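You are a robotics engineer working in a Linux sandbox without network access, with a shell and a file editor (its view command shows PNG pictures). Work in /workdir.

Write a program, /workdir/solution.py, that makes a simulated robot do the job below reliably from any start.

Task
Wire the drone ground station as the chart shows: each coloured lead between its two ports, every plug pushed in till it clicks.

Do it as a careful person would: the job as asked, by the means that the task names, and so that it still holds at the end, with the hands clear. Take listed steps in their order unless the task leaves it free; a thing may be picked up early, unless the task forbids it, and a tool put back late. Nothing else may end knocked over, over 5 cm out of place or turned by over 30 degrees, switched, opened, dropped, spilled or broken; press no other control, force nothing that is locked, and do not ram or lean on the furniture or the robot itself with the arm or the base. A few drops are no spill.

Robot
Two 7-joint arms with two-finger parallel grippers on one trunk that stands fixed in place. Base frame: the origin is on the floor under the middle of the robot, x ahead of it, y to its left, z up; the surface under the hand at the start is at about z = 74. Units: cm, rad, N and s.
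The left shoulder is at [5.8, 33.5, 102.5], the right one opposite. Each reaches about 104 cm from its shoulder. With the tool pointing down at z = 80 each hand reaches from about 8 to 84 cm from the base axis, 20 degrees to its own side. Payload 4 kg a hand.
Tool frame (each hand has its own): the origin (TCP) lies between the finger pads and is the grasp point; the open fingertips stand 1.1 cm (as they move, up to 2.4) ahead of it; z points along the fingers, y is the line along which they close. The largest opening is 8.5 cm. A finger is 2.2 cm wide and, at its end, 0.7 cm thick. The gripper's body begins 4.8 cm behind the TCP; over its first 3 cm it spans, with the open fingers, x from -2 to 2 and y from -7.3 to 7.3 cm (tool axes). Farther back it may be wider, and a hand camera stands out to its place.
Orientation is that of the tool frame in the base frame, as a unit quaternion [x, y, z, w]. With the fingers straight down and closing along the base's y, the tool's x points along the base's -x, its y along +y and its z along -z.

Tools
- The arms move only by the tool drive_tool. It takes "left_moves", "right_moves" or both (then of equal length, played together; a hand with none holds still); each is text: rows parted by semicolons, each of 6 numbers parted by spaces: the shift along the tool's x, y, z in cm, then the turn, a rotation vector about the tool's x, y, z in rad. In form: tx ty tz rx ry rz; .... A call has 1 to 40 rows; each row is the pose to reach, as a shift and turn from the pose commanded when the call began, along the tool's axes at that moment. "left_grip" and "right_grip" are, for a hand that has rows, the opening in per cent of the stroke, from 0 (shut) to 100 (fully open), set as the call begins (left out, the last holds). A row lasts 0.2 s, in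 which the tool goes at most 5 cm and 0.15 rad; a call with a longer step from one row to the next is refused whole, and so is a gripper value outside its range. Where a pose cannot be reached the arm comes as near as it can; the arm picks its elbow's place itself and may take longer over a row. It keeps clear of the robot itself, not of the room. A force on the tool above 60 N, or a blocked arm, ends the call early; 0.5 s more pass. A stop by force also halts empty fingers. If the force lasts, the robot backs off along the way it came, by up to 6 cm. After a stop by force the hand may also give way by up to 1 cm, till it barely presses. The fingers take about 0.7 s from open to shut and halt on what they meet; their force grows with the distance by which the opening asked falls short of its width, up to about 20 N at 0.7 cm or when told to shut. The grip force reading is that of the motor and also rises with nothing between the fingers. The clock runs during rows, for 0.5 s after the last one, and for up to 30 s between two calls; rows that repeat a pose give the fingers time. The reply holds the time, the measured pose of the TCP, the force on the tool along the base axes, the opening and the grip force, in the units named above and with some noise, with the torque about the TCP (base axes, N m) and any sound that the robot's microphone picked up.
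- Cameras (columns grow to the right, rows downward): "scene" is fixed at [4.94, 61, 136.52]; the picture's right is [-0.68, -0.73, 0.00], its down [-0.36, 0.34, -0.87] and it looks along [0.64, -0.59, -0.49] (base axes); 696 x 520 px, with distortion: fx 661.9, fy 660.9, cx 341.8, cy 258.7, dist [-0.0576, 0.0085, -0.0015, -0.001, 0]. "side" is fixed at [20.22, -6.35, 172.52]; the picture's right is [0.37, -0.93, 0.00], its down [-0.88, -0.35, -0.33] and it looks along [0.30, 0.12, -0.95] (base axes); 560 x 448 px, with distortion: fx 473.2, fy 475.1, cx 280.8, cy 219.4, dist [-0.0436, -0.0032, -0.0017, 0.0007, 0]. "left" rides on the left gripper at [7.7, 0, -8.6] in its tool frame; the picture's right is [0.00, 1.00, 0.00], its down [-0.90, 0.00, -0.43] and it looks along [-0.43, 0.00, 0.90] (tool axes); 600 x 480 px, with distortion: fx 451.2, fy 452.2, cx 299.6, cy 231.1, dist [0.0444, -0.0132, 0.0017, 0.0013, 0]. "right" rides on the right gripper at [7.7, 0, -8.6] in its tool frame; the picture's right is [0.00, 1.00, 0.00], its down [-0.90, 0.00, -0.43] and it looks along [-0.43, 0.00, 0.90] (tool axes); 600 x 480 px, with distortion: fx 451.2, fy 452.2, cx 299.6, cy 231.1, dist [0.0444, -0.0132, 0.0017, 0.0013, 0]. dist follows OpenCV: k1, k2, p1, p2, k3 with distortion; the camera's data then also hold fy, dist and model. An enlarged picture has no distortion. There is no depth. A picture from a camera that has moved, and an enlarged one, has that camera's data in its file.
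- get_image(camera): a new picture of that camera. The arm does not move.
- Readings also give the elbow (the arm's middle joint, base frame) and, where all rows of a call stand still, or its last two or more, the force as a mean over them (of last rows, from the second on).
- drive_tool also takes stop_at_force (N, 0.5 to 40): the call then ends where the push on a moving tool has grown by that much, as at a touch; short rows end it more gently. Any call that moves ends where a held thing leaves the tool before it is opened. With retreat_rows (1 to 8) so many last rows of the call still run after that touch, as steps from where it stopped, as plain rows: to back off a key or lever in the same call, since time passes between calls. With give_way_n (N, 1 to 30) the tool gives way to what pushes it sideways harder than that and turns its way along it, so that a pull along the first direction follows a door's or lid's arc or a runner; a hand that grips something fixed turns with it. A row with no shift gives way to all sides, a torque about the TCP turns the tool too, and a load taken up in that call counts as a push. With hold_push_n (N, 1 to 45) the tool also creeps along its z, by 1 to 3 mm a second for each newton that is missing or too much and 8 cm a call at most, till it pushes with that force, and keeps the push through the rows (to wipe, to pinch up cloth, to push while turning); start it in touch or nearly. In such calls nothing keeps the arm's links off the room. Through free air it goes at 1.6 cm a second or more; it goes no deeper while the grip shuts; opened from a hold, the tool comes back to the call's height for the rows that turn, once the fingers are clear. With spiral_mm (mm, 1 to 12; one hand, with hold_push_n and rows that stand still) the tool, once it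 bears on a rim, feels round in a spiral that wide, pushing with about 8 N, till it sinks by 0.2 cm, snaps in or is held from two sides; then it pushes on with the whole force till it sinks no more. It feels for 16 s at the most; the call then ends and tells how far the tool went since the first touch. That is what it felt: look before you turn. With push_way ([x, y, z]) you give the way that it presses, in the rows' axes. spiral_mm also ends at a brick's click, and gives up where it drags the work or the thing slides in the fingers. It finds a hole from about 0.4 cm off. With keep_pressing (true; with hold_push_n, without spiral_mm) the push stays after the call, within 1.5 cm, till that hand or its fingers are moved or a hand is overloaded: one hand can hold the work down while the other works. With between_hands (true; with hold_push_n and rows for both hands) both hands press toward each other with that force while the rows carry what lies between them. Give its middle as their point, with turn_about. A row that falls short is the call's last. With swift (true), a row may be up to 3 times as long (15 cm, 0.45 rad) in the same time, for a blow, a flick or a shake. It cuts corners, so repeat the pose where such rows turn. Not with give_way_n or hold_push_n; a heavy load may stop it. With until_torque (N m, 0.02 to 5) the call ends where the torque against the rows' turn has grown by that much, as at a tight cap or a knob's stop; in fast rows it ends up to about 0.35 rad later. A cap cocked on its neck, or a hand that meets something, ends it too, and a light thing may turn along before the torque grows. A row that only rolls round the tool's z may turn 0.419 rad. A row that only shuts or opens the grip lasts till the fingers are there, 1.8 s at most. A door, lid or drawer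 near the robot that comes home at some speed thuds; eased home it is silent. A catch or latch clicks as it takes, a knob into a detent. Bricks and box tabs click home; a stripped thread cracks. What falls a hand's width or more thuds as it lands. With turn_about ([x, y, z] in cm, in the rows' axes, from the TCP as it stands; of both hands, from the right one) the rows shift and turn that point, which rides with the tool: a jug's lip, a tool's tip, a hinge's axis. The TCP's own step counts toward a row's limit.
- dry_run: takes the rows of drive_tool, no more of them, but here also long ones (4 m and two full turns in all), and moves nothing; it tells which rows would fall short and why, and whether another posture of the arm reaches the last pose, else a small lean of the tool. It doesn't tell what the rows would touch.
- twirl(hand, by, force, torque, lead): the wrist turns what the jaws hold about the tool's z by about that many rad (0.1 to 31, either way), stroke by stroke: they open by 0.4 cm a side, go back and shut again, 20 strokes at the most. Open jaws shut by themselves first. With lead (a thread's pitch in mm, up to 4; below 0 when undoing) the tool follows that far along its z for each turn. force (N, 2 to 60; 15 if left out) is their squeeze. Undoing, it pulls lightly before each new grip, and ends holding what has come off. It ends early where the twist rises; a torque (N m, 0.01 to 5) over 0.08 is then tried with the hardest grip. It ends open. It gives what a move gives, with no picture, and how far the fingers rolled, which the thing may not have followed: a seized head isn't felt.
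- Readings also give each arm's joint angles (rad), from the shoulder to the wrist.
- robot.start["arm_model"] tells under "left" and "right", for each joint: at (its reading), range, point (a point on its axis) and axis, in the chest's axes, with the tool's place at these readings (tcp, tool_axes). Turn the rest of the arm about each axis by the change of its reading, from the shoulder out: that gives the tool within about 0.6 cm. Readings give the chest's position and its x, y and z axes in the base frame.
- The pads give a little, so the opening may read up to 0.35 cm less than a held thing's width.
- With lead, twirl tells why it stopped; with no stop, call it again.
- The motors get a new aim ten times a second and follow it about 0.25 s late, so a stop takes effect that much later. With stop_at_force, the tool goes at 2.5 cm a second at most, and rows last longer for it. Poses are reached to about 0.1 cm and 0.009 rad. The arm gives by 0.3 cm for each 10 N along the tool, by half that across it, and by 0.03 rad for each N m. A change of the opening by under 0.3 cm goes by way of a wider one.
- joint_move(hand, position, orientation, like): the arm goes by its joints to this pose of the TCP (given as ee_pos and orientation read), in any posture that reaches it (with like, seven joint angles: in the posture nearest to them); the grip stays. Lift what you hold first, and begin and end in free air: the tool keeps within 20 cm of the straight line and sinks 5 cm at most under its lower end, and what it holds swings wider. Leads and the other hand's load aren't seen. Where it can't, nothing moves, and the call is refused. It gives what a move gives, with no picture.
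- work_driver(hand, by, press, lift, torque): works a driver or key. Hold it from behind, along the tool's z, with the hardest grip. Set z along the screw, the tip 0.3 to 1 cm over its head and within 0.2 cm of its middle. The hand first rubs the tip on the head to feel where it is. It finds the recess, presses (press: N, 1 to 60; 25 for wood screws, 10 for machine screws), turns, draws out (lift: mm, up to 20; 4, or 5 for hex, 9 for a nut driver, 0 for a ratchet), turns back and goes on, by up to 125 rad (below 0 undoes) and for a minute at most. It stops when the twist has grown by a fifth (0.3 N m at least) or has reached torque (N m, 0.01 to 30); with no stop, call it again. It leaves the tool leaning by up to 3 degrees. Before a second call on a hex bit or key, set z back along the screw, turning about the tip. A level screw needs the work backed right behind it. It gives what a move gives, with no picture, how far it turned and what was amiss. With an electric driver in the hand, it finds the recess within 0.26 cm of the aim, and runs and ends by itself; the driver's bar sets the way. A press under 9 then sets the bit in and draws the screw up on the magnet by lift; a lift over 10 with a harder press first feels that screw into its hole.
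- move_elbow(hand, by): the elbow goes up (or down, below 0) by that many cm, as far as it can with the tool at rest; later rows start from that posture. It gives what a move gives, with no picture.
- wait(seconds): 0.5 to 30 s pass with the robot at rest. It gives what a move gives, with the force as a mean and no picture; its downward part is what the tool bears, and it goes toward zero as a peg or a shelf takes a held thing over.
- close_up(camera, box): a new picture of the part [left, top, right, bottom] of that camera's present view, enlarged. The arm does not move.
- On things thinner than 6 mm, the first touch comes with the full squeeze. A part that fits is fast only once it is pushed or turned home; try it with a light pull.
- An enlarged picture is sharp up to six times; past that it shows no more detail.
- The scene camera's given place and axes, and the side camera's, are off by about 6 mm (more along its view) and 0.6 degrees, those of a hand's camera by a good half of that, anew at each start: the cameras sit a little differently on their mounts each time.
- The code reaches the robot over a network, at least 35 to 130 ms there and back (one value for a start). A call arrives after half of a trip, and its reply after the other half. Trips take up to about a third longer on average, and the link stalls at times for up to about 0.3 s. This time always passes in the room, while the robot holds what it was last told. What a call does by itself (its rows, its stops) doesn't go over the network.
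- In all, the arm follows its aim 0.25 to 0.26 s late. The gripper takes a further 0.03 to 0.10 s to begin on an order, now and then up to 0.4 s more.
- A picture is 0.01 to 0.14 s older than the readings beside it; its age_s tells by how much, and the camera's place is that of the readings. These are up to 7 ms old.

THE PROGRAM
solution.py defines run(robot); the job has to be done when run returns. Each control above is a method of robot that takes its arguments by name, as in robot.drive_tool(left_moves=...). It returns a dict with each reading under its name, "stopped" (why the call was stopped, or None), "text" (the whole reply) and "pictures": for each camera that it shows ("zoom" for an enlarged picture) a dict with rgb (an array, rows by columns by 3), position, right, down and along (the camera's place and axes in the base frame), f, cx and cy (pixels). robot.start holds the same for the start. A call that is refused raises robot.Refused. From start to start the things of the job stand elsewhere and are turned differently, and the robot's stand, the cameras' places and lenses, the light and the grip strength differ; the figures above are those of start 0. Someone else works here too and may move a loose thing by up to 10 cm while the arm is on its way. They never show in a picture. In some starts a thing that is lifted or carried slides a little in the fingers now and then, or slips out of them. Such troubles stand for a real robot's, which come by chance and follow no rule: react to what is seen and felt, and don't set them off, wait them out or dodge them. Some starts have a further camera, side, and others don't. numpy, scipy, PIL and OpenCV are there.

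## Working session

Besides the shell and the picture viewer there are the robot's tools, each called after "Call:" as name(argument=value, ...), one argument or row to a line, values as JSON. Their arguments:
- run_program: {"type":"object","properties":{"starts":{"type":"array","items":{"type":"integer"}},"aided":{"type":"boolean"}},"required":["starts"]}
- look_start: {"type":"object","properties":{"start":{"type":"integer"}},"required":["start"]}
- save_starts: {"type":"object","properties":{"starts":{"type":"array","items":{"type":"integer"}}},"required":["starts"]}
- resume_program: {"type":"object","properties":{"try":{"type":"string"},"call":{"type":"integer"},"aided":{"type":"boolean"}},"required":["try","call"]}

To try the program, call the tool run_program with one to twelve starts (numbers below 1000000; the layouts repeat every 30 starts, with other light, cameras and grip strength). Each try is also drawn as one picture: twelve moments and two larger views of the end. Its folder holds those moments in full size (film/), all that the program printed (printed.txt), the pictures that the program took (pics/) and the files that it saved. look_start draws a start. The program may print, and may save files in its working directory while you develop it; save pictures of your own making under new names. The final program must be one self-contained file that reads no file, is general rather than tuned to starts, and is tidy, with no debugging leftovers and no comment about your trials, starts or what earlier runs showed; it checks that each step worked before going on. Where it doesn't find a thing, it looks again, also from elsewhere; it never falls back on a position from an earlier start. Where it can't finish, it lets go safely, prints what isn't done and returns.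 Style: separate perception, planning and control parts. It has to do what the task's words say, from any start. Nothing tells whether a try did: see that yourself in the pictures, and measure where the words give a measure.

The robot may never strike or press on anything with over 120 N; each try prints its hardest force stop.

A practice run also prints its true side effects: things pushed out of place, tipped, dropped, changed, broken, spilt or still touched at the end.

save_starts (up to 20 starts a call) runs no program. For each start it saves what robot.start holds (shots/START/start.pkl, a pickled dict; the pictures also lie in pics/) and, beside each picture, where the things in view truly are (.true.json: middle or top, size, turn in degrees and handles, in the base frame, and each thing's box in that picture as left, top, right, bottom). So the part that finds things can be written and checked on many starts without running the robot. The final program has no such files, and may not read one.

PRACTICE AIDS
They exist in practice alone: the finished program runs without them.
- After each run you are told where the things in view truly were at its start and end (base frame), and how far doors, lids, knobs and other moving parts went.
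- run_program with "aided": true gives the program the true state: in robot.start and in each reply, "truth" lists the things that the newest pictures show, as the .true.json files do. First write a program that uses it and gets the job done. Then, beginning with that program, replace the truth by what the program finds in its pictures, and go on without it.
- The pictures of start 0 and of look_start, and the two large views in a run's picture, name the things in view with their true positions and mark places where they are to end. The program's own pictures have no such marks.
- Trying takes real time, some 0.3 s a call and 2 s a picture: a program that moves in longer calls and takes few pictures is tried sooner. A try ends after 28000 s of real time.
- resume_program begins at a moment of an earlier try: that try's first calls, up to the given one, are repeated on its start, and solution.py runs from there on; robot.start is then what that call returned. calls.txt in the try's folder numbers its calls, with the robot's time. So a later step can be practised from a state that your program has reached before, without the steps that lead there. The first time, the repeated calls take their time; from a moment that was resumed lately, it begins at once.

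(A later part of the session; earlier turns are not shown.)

```bash
cd /workdir && grep -n -E "^# -----|^class |^def " solution.py; echo; grep -n -i -E "open\(|pickle|truth|\.save|imwrite|start [0-9]|trial|debug|TODO" solution.py; echo; grep -n -i "chart" solution.py; python3 -m pyflakes solution.py 2>&1 | head
```

```text
42:class PlugKind:
59:# ---------------------------------------------------------------- geometry
61:def rotation(rotvec):
65:def rotvec(matrix):
69:def turned(yaw, pitch=0.0, roll=0.0):
74:def tool_axes(yaw, lean):
79:def ramp(values, zero, one):
83:def box_corners(low, high):
88:class Pose:
114:class View:
166:def sample(image, pixels):
172:def grid(middle, across, down, half_width, half_height, step):
180:class Station:
208:# ---------------------------------------------------------------- perception: boxes and ports
213:def box_colour_masks(rgb):
223:def find_station(view):
263:def port_template(kind):
275:def peak(surface):
283:def find_port(view, station, index, reach):
303:def fit_station(sightings, station):
335:# ---------------------------------------------------------------- perception: the chart
340:def wire_colour(red, green, blue):
349:def wires_along(chart, line, down):
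357:def read_chart(view, station):
385:# ---------------------------------------------------------------- perception: leads and plugs
397:def fingertip(opening):
402:def finger_blocks(opening):
411:class Sight:
462:def outline(kind, eyes, count):
494:def plug_scores(sight, colour, places, axes, hidden):
515:def fit_plug(sight, colour, guess, hidden):
554:class Plug:
571:def seated_pose(station, port, gap=0.0):
576:def body_corners(colour, pose, margin):
581:def trace_cable(sight, colour, pose, hidden, length):
615:def judge_plug(sight, colour, pose, hidden):
630:def lying_plug_near(sight, colour, spot, reach, yaws, hidden):
646:def unseen_mask(sight, seated):
652:def find_loose_plugs(sight, colour, seated):
671:def find_plug_again(sight, plug, seated):
692:def find_lost_end(sight, colour, other_end, seated):
704:def cable_shows(sight, plug):
711:def gap_at_port(sight, colour, port):
728:def find_held_plug(sight, colour, usual):
771:# ---------------------------------------------------------------- planning
793:def hand_points(opening):
803:def clearance(station, pose, opening, plugs):
820:def wrist_offset(side, pose):
825:def looking_at(side, spot, yaw, lean, distance):
835:def postures(side, pose):
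855:def strain(side, pose):
865:def pinching(pose, half, lean, shift):
872:def backed_off(pose, distance):
876:def carrying_way(station, colour, start, goal):
888:def clutter(sight, colour, pose, half, lean, shift, spare):
904:def clutter_cost(plug, pose, half, lean, shift, spare):
911:class Grasp:
940:class Layout:
1142:# ---------------------------------------------------------------- control: one arm
1148:class Arm:
1234:# ---------------------------------------------------------------- control: the job
1245:class CannotFinish(Exception):
1249:class Job:
1616:def run(robot):

520:    def pose_at(trial):
521:        return guess.carry(Pose(np.array([trial[0], trial[1], 0.0]), turned(0.5 * trial[2])))
544:        def residuals(trial):
545:            moved = pose_at(trial)
547:            return np.r_[trust * misses / (1 + (misses / (0.3 * reach * scale + 0.5)) ** 2) ** 0.25 / 0.3, trial]
759:    trials = np.array(np.meshgrid(*ranges)).reshape(3, -1)
760:    clear = np.array([np.interp(step, offsets, drop / (drop + 0.2)) for step, drop in zip(steps_at(*trials), drops)])
761:    best = np.argmax([0.6, 1.0, 1.0] @ clear - 0.12 * np.linalg.norm(trials.T / SLIDING, axis=1))
763:             for step, drop in zip(steps_at(*trials[:, best]), drops)]
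767:        lambda values: np.r_[trust * (steps_at(*values) - seen), values / SLIDING], trials[:, best]).x

35:# What stands round the leads, in the station's axes: the boxes, the aerials, the chart and the battery stand.
335:# ---------------------------------------------------------------- perception: the chart
337:CHART_MIDDLE, CHART_TILT = [19.0, 2.0, 14.0], 0.35
341:    """The lead that a line on the chart stands for, from its colour as a share of the paper's."""
349:def wires_along(chart, line, down):
350:    """The colours of the wires that cross a line of pixels on the chart, from left to right."""
351:    colours = sample(chart.astype(np.float32), line + np.arange(-2, 3)[:, None, None] * down).mean(axis=0)
357:def read_chart(view, station):
358:    """The lead's colour for each port, from the lines that leave the chart's panels; None if that isn't clear."""
359:    upward = station.axes @ [np.sin(CHART_TILT), 0, np.cos(CHART_TILT)]
360:    pixels = view.project(grid(station.to_base(CHART_MIDDLE), -station.left, -upward, 40, 18, 0.1))
361:    chart = sample(view.rgb, pixels)
363:    masks, panels = box_colour_masks(chart), []
378:        wiring = wires_along(chart, line + below * pitch * down, down)[:len(PORTS)]
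1239:CHART_VIEWS = [(0, 0.6, 48), (8, 0.7, 48), (-8, 0.7, 48), (0, 0.45, 40), (10, 0.8, 40), (-6, 0.85, 55)]
1331:        """Reads the chart, from elsewhere if it isn't clear."""
1332:        for along, lean, distance in CHART_VIEWS:
1333:            view = self.view_of(np.add(CHART_MIDDLE, [0, along, 6]), 0, lean, distance)
1334:            self.wiring = read_chart(view, self.station)
1337:        raise CannotFinish("the chart could not be read")
python3.13: No module named pyflakes
```

```bash
cd /workdir && sed -n 1180,1625p solution.py
```

```text
    def as_text(self, rows):
        back = self.aim.inverse()
        steps = [back.carry(row) for row in rows]
        return "; ".join(" ".join(f"{value:.4f}" for value in np.r_[step.place, rotvec(step.axes)]) for step in steps)

    def move(self, *poses, step=3.5, turn_step=0.1, rest=1, opening=None, **options):
        """Goes through the poses in straight lines; returns the last reply."""
        rows = self.rows_through(poses, step, turn_step)
        rows += rows[-1:] * rest
        if opening is not None:
            options[f"{self.side}_grip"] = float(np.clip(100 * opening / STROKE, 0, 100))
        for first in range(0, len(rows), 40):
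            part = rows[first:first + 40]
            reply = self.read(self.robot.drive_tool(**{f"{self.side}_moves": self.as_text(part)}, **options))
            distance, angle = self.pose.apart(part[-1])
            astray = reply["stopped"] or "hold_push_n" in options or distance > 1.0 or angle > 0.06
            self.aim = self.pose if astray else part[-1]
            if reply["stopped"]:
                break
        return reply

    def reaches(self, *poses):
        """Whether the arm could go through these poses from where it is."""
        try:
            reply = self.listen(self.robot.dry_run(**{f"{self.side}_moves": self.as_text(poses)}))
        except self.robot.Refused:
            return False
        return "fall short" not in reply["text"]

    def is_at(self, pose):
        distance, angle = self.pose.apart(pose)
        return distance < 0.7 and angle < 0.05

    def is_wound_up(self):
        """Whether the elbow has swung inward or the wrist the long way round, where the arm has little play."""
        return self.joints[1] < 0 or self.joints[2] > 0.2 or self.joints[6] < -1.0

    def park(self):
        """Takes the hand up and out to its own side, out of the other arm's way, and unwinds the arm there."""
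        parked = Pose(PARKED * [1, self.sign, 1], tool_axes(self.sign * PARKED_YAW, 0))
        if not self.is_at(parked):
            self.move(self.aim.shifted(max(PARKED[2] - 2 - self.aim.place[2], 0) * UP), parked, **FAST)
        if (self.is_wound_up() or not self.is_at(parked)) and self.pose.place[2] > ROUGH_TABLE_Z + 18:
            with suppress(self.robot.Refused):
                self.read(self.robot.joint_move(hand=self.side, position=parked.place.tolist(),
                                                orientation=Rotation.from_matrix(parked.axes).as_quat().tolist(),
                                                like=postures(self.side, parked)[len(SWIVELS) // 2].tolist()))
            self.aim = self.pose

    def look(self):
        return View(self.listen(self.robot.get_image(camera=self.side))["pictures"][self.side], self.mount)


# ---------------------------------------------------------------- control: the job

# Views, in the order in which they are used: where the hand goes or what it aims at, its turn or lean, its distance.
SEARCH_VIEWS = [([38, 4, 112], 0.0), ([44, 12, 110], 0.3), ([40, -8, 110], 0.2), ([30, 15, 112], 0.0)]
PORT_VIEWS = [(15, 0.45, 0.45, 25), (14, 0, 0, 28), (2, 0, 0.5, 24), (2, -0.5, 0.15, 27)]
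CHART_VIEWS = [(0, 0.6, 48), (8, 0.7, 48), (-8, 0.7, 48), (0, 0.45, 40), (10, 0.8, 40), (-6, 0.85, 55)]
SURVEY_VIEWS = [(-9, 0, 47), (-9, 15, 34), (-9, -17, 34), (-19, 0, 44)]
# The forces of a first and a second push, the widest gap of a plug that counts as in, and the most grasps in all.
PUSHES, FLUSH, ROUNDS = (22, 28), 0.45, 40


class CannotFinish(Exception):
    """The job has to be given up, for the reason that this carries."""


class Job:
    """Takes the plugs to their ports one by one, and looks afresh before each.

    `seated` maps ports to the colours of the plugs in them. `clicked` holds the ports in which a plug has clicked
    at some time, and `felt_home` those whose plug went no farther at a second push.
    """

    def __init__(self, robot):
        self.arms = {side: Arm(robot, side) for side in SIDES}
        self.arm = self.arms["left"]
        self.station = self.wiring = self.overview = self.layout = None
        self.seated = {}
        self.clicked, self.felt_home = set(), set()
        self.tried = []
        self.attempts = [0] * len(PORTS)

    def use(self, side):
        """Makes this the working arm; the other one waits out of the way."""
        if side != self.arm.side:
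            self.arm.park()
            self.arm = self.arms[side]

    def view_of(self, spot, yaw, lean, distance):
        """Points the working arm's camera, its fingers open, at a spot given in the station's axes."""
        station, arm = self.station, self.arm
        pose = looking_at(arm.side, station.to_base(spot), station.yaw + yaw, lean, distance)
        arm.move(pose, opening=STROKE, rest=2, **FAST)
        if arm.pose.apart(pose)[0] > 4 or arm.is_wound_up():
            arm.park()
            arm.move(*self.high_way(arm, pose), rest=2, **FAST)
        return arm.look()

    def sight(self, view=None):
        return Sight(view or self.arm.look(), self.station, self.arm.width)

    def sight_of(self, spot, lean, distance):
        """A look at a spot in the station's axes, with the other arm if the working one can't get there."""
        target = self.station.to_base(spot)

        def offside(side):
            pose = looking_at(side, target, self.station.yaw, lean, distance).carry(CAMERA)
            miss = np.linalg.norm(pose.place + distance * pose.axes[:, 2] - target)
            return miss + 4 * (side != self.arm.side) + max(-SIDES[side] * target[1] - 15, 0)

        self.use(min(SIDES, key=offside))
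        return self.sight(self.view_of(spot, 0, lean, distance))

    # ------------------------------------------------------------ getting ready

    def locate_station(self):
        """Looks over the table till the row of boxes shows."""
        for arm in self.arms.values():
            arm.park()
        for place, lean in SEARCH_VIEWS:
            self.arm.move(Pose(np.array(place, float), tool_axes(0, lean)), opening=STROKE, rest=2, **FAST)
            self.station = find_station(self.arm.look())
            if self.station is not None:
                return
        raise CannotFinish("the boxes of the ground station were not found")

    def measure_ports(self):
        """Looks at the ports with both hands from several sides, which also tells how the cameras sit."""
        sightings = []
        for farther in (0, 4, -3):
            for side in (self.arm.side, "left" if self.arm.side == "right" else "right"):
                self.use(side)
                for along, yaw, lean, distance in PORT_VIEWS:
                    spot = [0, self.arm.sign * along - 1, PORT_HEIGHT]
                    view = self.view_of(spot, self.arm.sign * yaw, lean, distance + farther)
                    found = [(port, find_port(view, self.station, port, 1.6)) for port in range(len(PORTS))]
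                    sightings += [(side, view.picture, port, pixel) for port, pixel in found if pixel is not None]
            counts = [sum(sighting[0] == side for sighting in sightings) for side in SIDES]
            if min(counts) >= 6:
                station, mounts, miss = fit_station(sightings, self.station)
                if miss < 0.6 and len({sighting[2] for sighting in sightings}) == len(PORTS):
                    self.station = station
                    for side, arm in self.arms.items():
                        arm.mount = mounts[side]
                    return
        raise CannotFinish("the ports could not be measured")

    def read_wiring(self):
        """Reads the chart, from elsewhere if it isn't clear."""
        for along, lean, distance in CHART_VIEWS:
            view = self.view_of(np.add(CHART_MIDDLE, [0, along, 6]), 0, lean, distance)
            self.wiring = read_chart(view, self.station)
            if self.wiring is not None:
                return
        raise CannotFinish("the chart could not be read")

    # ------------------------------------------------------------ choosing

    def survey(self):
        """The loose plugs; where some are missing it looks again from elsewhere, and at last follows their cables."""
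        wanted = {colour: 2 - list(self.seated.values()).count(colour) for colour in LEADS}
        plugs = {colour: [] for colour in LEADS}
        for number, (x, y, distance) in enumerate(SURVEY_VIEWS):
            sight = self.sight_of([x, y - 1, 0], -0.15, distance)
            self.overview = self.overview if number else sight
            for colour, known in plugs.items():
                if sum(plug.score > CLEAR for plug in known) < wanted[colour]:
                    ranked = sorted(known + find_loose_plugs(sight, colour, self.seated), key=lambda plug: -plug.score)
                    known[:] = [plug for k, plug in enumerate(ranked)
                                if all(plug.pose.apart(other.pose)[0] > 1.5 for other in ranked[:k])][:wanted[colour]]
            if all(sum(plug.score > CLEAR for plug in plugs[colour]) == wanted[colour] for colour in LEADS):
                break
        for colour, known in plugs.items():
            ends = [plug.pose for plug in known]
            ends += [seated_pose(self.station, port) for port in self.seated if self.seated[port] == colour]
            guess = find_lost_end(self.overview, colour, ends[0], self.seated) if len(ends) == 1 else None
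            known += [guess] if guess else []
        return [plug for known in plugs.values() for plug in known]

    def best_grasp(self, plugs):
        """The cheapest grasp that an arm can carry through, or None."""
        self.layout = Layout(self.station, self.wiring, self.seated, plugs)
        beyond = set()
        for grasp in self.layout.grasps(self.arm.side, self.tried):
            key = (id(grasp.plug), grasp.side, grasp.purpose, tuple(grasp.pose.axes[:, 2].round(1)))
            if key not in beyond and self.can_carry_out(grasp):
                return grasp
            beyond.add(key)
        return None

    def can_carry_out(self, grasp):
        """Whether its arm reaches the plug, and from there the port or a good place on the table."""
        if grasp.purpose == PLUG_IN:
            goals = [self.before_port(grasp.port, grasp.holding, gap, above) for gap, above in ((8, 2), (-1, 0))]
        else:
            goals = list(islice(self.layout.resting_goals(grasp, self.overview, SLACKS[grasp.purpose]), 1))
        if not goals:
            return False
        if grasp.side != self.arm.side:
            self.arm.park()
        arm = self.arms[grasp.side]
        return arm.reaches(*self.high_way(arm, backed_off(grasp.pose, HOVER)), grasp.pose, *goals)

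    def look_closer(self, grasp):
        """The plug of this grasp as it shows from near by, or None if it isn't there."""
        if grasp.purpose == DRAW_OUT:
            sight = self.sight_of(self.station.to_own((grasp.plug.pose.place + grasp.pose.place) / 2), -0.2, 28)
            plug = find_plug_again(sight, grasp.plug, self.seated)
            return grasp.plug if plug is None and cable_shows(sight, grasp.plug) else plug
        self.use(grasp.side)
        hover = backed_off(grasp.pose, HOVER)
        self.arm.move(*self.high_way(self.arm, hover), opening=grasp.opening, rest=2, **FAST)
        return find_plug_again(self.sight(), grasp.plug, self.seated) if self.arm.is_at(hover) else None

    def choose(self, plugs):
        """The next grasp, confirmed by a close look at its plug; None if there is none."""
        checked = set()
        while (grasp := self.best_grasp(plugs)) is not None:
            index = plugs.index(grasp.plug)
            look = (index, grasp.side, grasp.purpose == DRAW_OUT)
            if look in checked:
                return grasp
            checked.add(look)
            plug = self.look_closer(grasp)
            if plug is None:
                self.tried.append(grasp.noted())
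                return None
            plugs = plugs[:index] + [plug] + plugs[index + 1:]
        return None

    def high_way(self, arm, pose):
        """A way there that stays above the boxes till it is over the goal."""
        distance, angle = arm.aim.apart(pose)
        if distance < 5 and angle < 0.5:
            return [pose]
        safe = self.station.table_z + 19
        return [point.shifted(max(safe - point.place[2], 0) * UP) for point in (arm.aim, pose)] + [pose]

    def before_port(self, port, held, gap, above):
        """Tool pose that has the held plug in line with its port, `gap` out from its seat."""
        return seated_pose(self.station, port, gap).shifted(above * UP).carry(held.inverse())

    # ------------------------------------------------------------ handling

    def holds(self, colour):
        """Whether the fingers are as far apart as this lead's plug is wide."""
        return -0.4 < self.arm.width - 2 * LEADS[colour].half[1] < 0.2

    def let_go(self, opening):
        """Opens the fingers and draws them up and away."""
        self.arm.move(self.arm.aim, opening=opening, rest=1)
        self.arm.move(backed_off(self.arm.aim, 4), backed_off(self.arm.aim, 8).shifted(6 * UP), step=3.0, rest=0)

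    def pinch(self, grasp):
        """Closes the fingers on the plug or its cable; if that fails, the hand ends empty and clear."""
        self.use(grasp.side)
        arm = self.arm
        arm.move(*self.high_way(arm, backed_off(grasp.pose, HOVER)), opening=grasp.opening, rest=0, **FAST)
        arm.move(backed_off(grasp.pose, 3.2), step=2.5, rest=1)
        sag = (arm.aim.place - arm.pose.place) * [1, 1, 0]
        arm.move(grasp.pose.shifted(sag), step=0.5, stop_at_force=5)
        short = arm.pose.place[2] - grasp.pose.place[2]
        if short < 0.7:
            arm.move(arm.aim, opening=0, rest=2)
            holds_cable = 0.12 < arm.width < 0.9
            if holds_cable if grasp.purpose == DRAW_OUT else self.holds(grasp.plug.colour):
                return True
        self.let_go(grasp.opening)
        return False

    def carry_to(self, colour, goal):
        self.arm.move(*carrying_way(self.station, colour, self.arm.aim, goal), step=2.5, turn_step=0.1, rest=1)

    def present(self, grasp, held):
        """Shows the held plug to the camera before its port. Returns how it sits now, and how clearly that showed."""
        colour, lean = grasp.plug.colour, grasp.style[0]
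        gap = 1.5 + 5.3 / np.tan(0.83 - lean) if colour in ("black", "red") else 6.5
        self.carry_to(colour, self.before_port(grasp.port, held, gap, 1.0))
        for farther in (3, 0):
            if not self.holds(colour):
                break
            seen = find_held_plug(self.sight(), colour, held)
            if seen.score > 0.4:
                return seen.pose, True
            self.arm.move(self.arm.aim.shifted(-farther * self.station.inward), step=2.0)
        return held, False

    def can_plug_in(self, grasp, held):
        """Whether the plug, as it now sits in the fingers, can be brought to its port."""
        distance, angle = grasp.holding.apart(held)
        seating = self.before_port(grasp.port, held, 0, 0)
        snug = distance < 0.8 and angle < 0.35 or self.attempts[grasp.port] > 2
        room = clearance(self.station, seating, 2 * LEADS[grasp.plug.colour].half[1], [])
        return self.holds(grasp.plug.colour) and snug and room > 0.0 and self.arm.reaches(seating)

    def push_home(self, force):
        """Feels for the port with the held plug and pushes it in; True if it clicks."""
        arm = self.arm
        way = (arm.aim.axes.T @ self.station.inward).round(4).tolist()
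        arm.move(arm.aim, rest=2, hold_push_n=force, spiral_mm=5, push_way=way)
        return "snap" in arm.sounds and "pop" not in arm.sounds

    def plug_in(self, grasp, held, force):
        """Lines the held plug up and pushes it into its port; draws it back if it doesn't click."""
        arm, inward = self.arm, self.station.inward
        ready = self.before_port(grasp.port, held, LEADS[grasp.plug.colour].pin + 0.6, 0)
        arm.move(ready.shifted(-1.5 * inward), ready, step=1.6, rest=1)
        arm.move(arm.aim.shifted(ready.place - arm.pose.place), rest=0)
        if not self.holds(grasp.plug.colour):
            return False
        clicked = self.push_home(force)
        if not clicked:
            arm.move(ready.shifted(-1.0 * inward), step=0.8, rest=0)
        return clicked

    def resting_goal(self, grasp):
        """Tool pose at which to leave the plug on the table."""
        goals = islice(self.layout.resting_goals(grasp, self.overview), 20)
        goal = next((goal for goal in goals if self.arm.reaches(backed_off(goal, 4), goal)), grasp.pose)
        return goal

    def lay_down(self, grasp):
        """Puts the held plug back on the table, where it can be taken well."""
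        goal = self.resting_goal(grasp)
        self.carry_to(grasp.plug.colour, backed_off(goal, 3.5))
        self.arm.move(goal, step=0.5, stop_at_force=4)
        self.let_go(grasp.opening + 0.6)

    def draw_out(self, grasp):
        """Slides a plug along the table by its cable, and stops if it catches on something."""
        arm, goal = self.arm, self.resting_goal(grasp)
        arm.move(arm.aim.shifted(0.7 * UP), rest=0)
        arm.move(goal.shifted(0.7 * UP), step=0.5, stop_at_force=5)
        self.let_go(grasp.opening + 0.6)

    def handle(self, grasp):
        """Carries out one grasp: takes a plug to its port, or as far as it safely can."""
        arm, colour = self.arms[grasp.side], grasp.plug.colour
        self.tried.append(grasp.noted())
        if not self.pinch(grasp):
            return
        if grasp.purpose == DRAW_OUT:
            self.draw_out(grasp)
            return
        held = Pose(arm.pose.inverse().carry(grasp.plug.pose).place * [1, 0, 1], grasp.holding.axes)
        arm.move(backed_off(arm.aim, 2.5), step=2.0, rest=0)
        self.attempts[grasp.port] += grasp.purpose == PLUG_IN
        for force in PUSHES if grasp.purpose == PLUG_IN else ():
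            held, clear = self.present(grasp, held)
            if not self.can_plug_in(grasp, held):
                break
            if self.plug_in(grasp, held, force):
                self.seated[grasp.port] = colour
                self.clicked.add(grasp.port)
                print(f"{colour} plug clicked into {PORTS[grasp.port][0]}")
                self.let_go(grasp.opening)
                return
            if not clear:
                break
        if self.holds(colour):
            self.lay_down(grasp)
        else:
            self.let_go(grasp.opening)

    # ------------------------------------------------------------ checking

    def check_ports(self):
        """Looks at the plugs that have clicked; forgets those that are gone, and returns the gaps of loose ones."""
        for arm in self.arms.values():
            arm.heard_pop = False
        gaps = {}
        views = [(13.5, 0.0, 31), (-13.5, 0.0, 31)] + [(box[2], lean, 26) for lean in (-0.2, 0.15) for box in BOXES]
        for along, lean, distance in views:
            doubtful = [port for port in self.clicked if FLUSH < gaps.get(port, 1.0) < np.inf]
            if any(abs(PORTS[port][2] - along) < (12 if distance > 30 else 4) for port in doubtful):
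                sight = self.sight_of([-1.5, along, PORT_HEIGHT], lean, distance)
                found = {port: gap_at_port(sight, self.wiring[port], port)
                         for port in doubtful if abs(PORTS[port][2] - along) < 12}
                gaps.update({port: gap for port, gap in found.items() if gap is not None})
        self.seated = {port: self.wiring[port] for port in self.clicked
                       if gaps.get(port, 0 if port in self.seated else np.inf) < np.inf}
        return {port: gap for port, gap in gaps.items() if FLUSH < gap < np.inf and port not in self.felt_home}

    def push_again(self, port, gap):
        """Takes a plug that seems to stand out of its port and pushes it as far as it goes."""
        colour = self.seated[port]
        self.use("left" if self.station.ports[port][1] > 0 else "right")
        arm, half = self.arm, LEADS[colour].half
        opening = 2 * half[1] + 1.2
        poses = (pinching(seated_pose(self.station, port, gap), half, lean, -0.15) for lean in (0.2, 0.45))
        pose = max(poses, key=lambda pose: min(clearance(self.station, pose, opening, []), 1.0))
        arm.move(*self.high_way(arm, backed_off(pose, HOVER)), opening=opening, **FAST)
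        arm.move(pose, step=0.5, stop_at_force=5)
        arm.move(arm.aim, opening=0, rest=2)
        if not self.holds(colour):
            del self.seated[port]
        elif not self.push_home(PUSHES[0]):
            self.felt_home.add(port)
        self.let_go(opening)

    # ------------------------------------------------------------ the whole job

    def wire_up(self):
        """Returns once all plugs have clicked and have been seen in their ports."""
        self.locate_station()
        self.measure_ports()
        self.read_wiring()
        idle = 0
        for _ in range(ROUNDS):
            if len(self.seated) < len(PORTS):
                plugs = self.survey()
                grasp = self.choose(plugs)
                idle = idle + 1 if grasp is None else 0
                if grasp is not None:
                    self.handle(grasp)
            if len(self.seated) == len(PORTS) or idle == 2 or any(arm.heard_pop for arm in self.arms.values()):
                standing_out = self.check_ports()
                if len(self.seated) == len(PORTS) and not standing_out:
                    return
                for port, gap in standing_out.items():
                    self.push_again(port, gap)
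            if idle > 5:
                raise CannotFinish("no way was found to take the remaining plugs")
        raise CannotFinish("too many attempts failed")

    def withdraw(self):
        """Lets go of whatever the working hand still holds, and takes it clear."""
        with suppress(self.arm.robot.Refused):
            if self.arm.width < STROKE / 2:
                self.let_go(STROKE / 2)
            self.arm.park()


def run(robot):
    job = Job(robot)
    try:
        job.wire_up()
        print("All eight plugs are in.")
    except (CannotFinish, robot.Refused) as trouble:
        missing = [name for port, (name, _, _) in enumerate(PORTS) if port not in job.seated]
        print(f"Not done: {trouble}. Ports still without a plug: {', '.join(missing) or 'none'}.")
    finally:
        job.withdraw()
```

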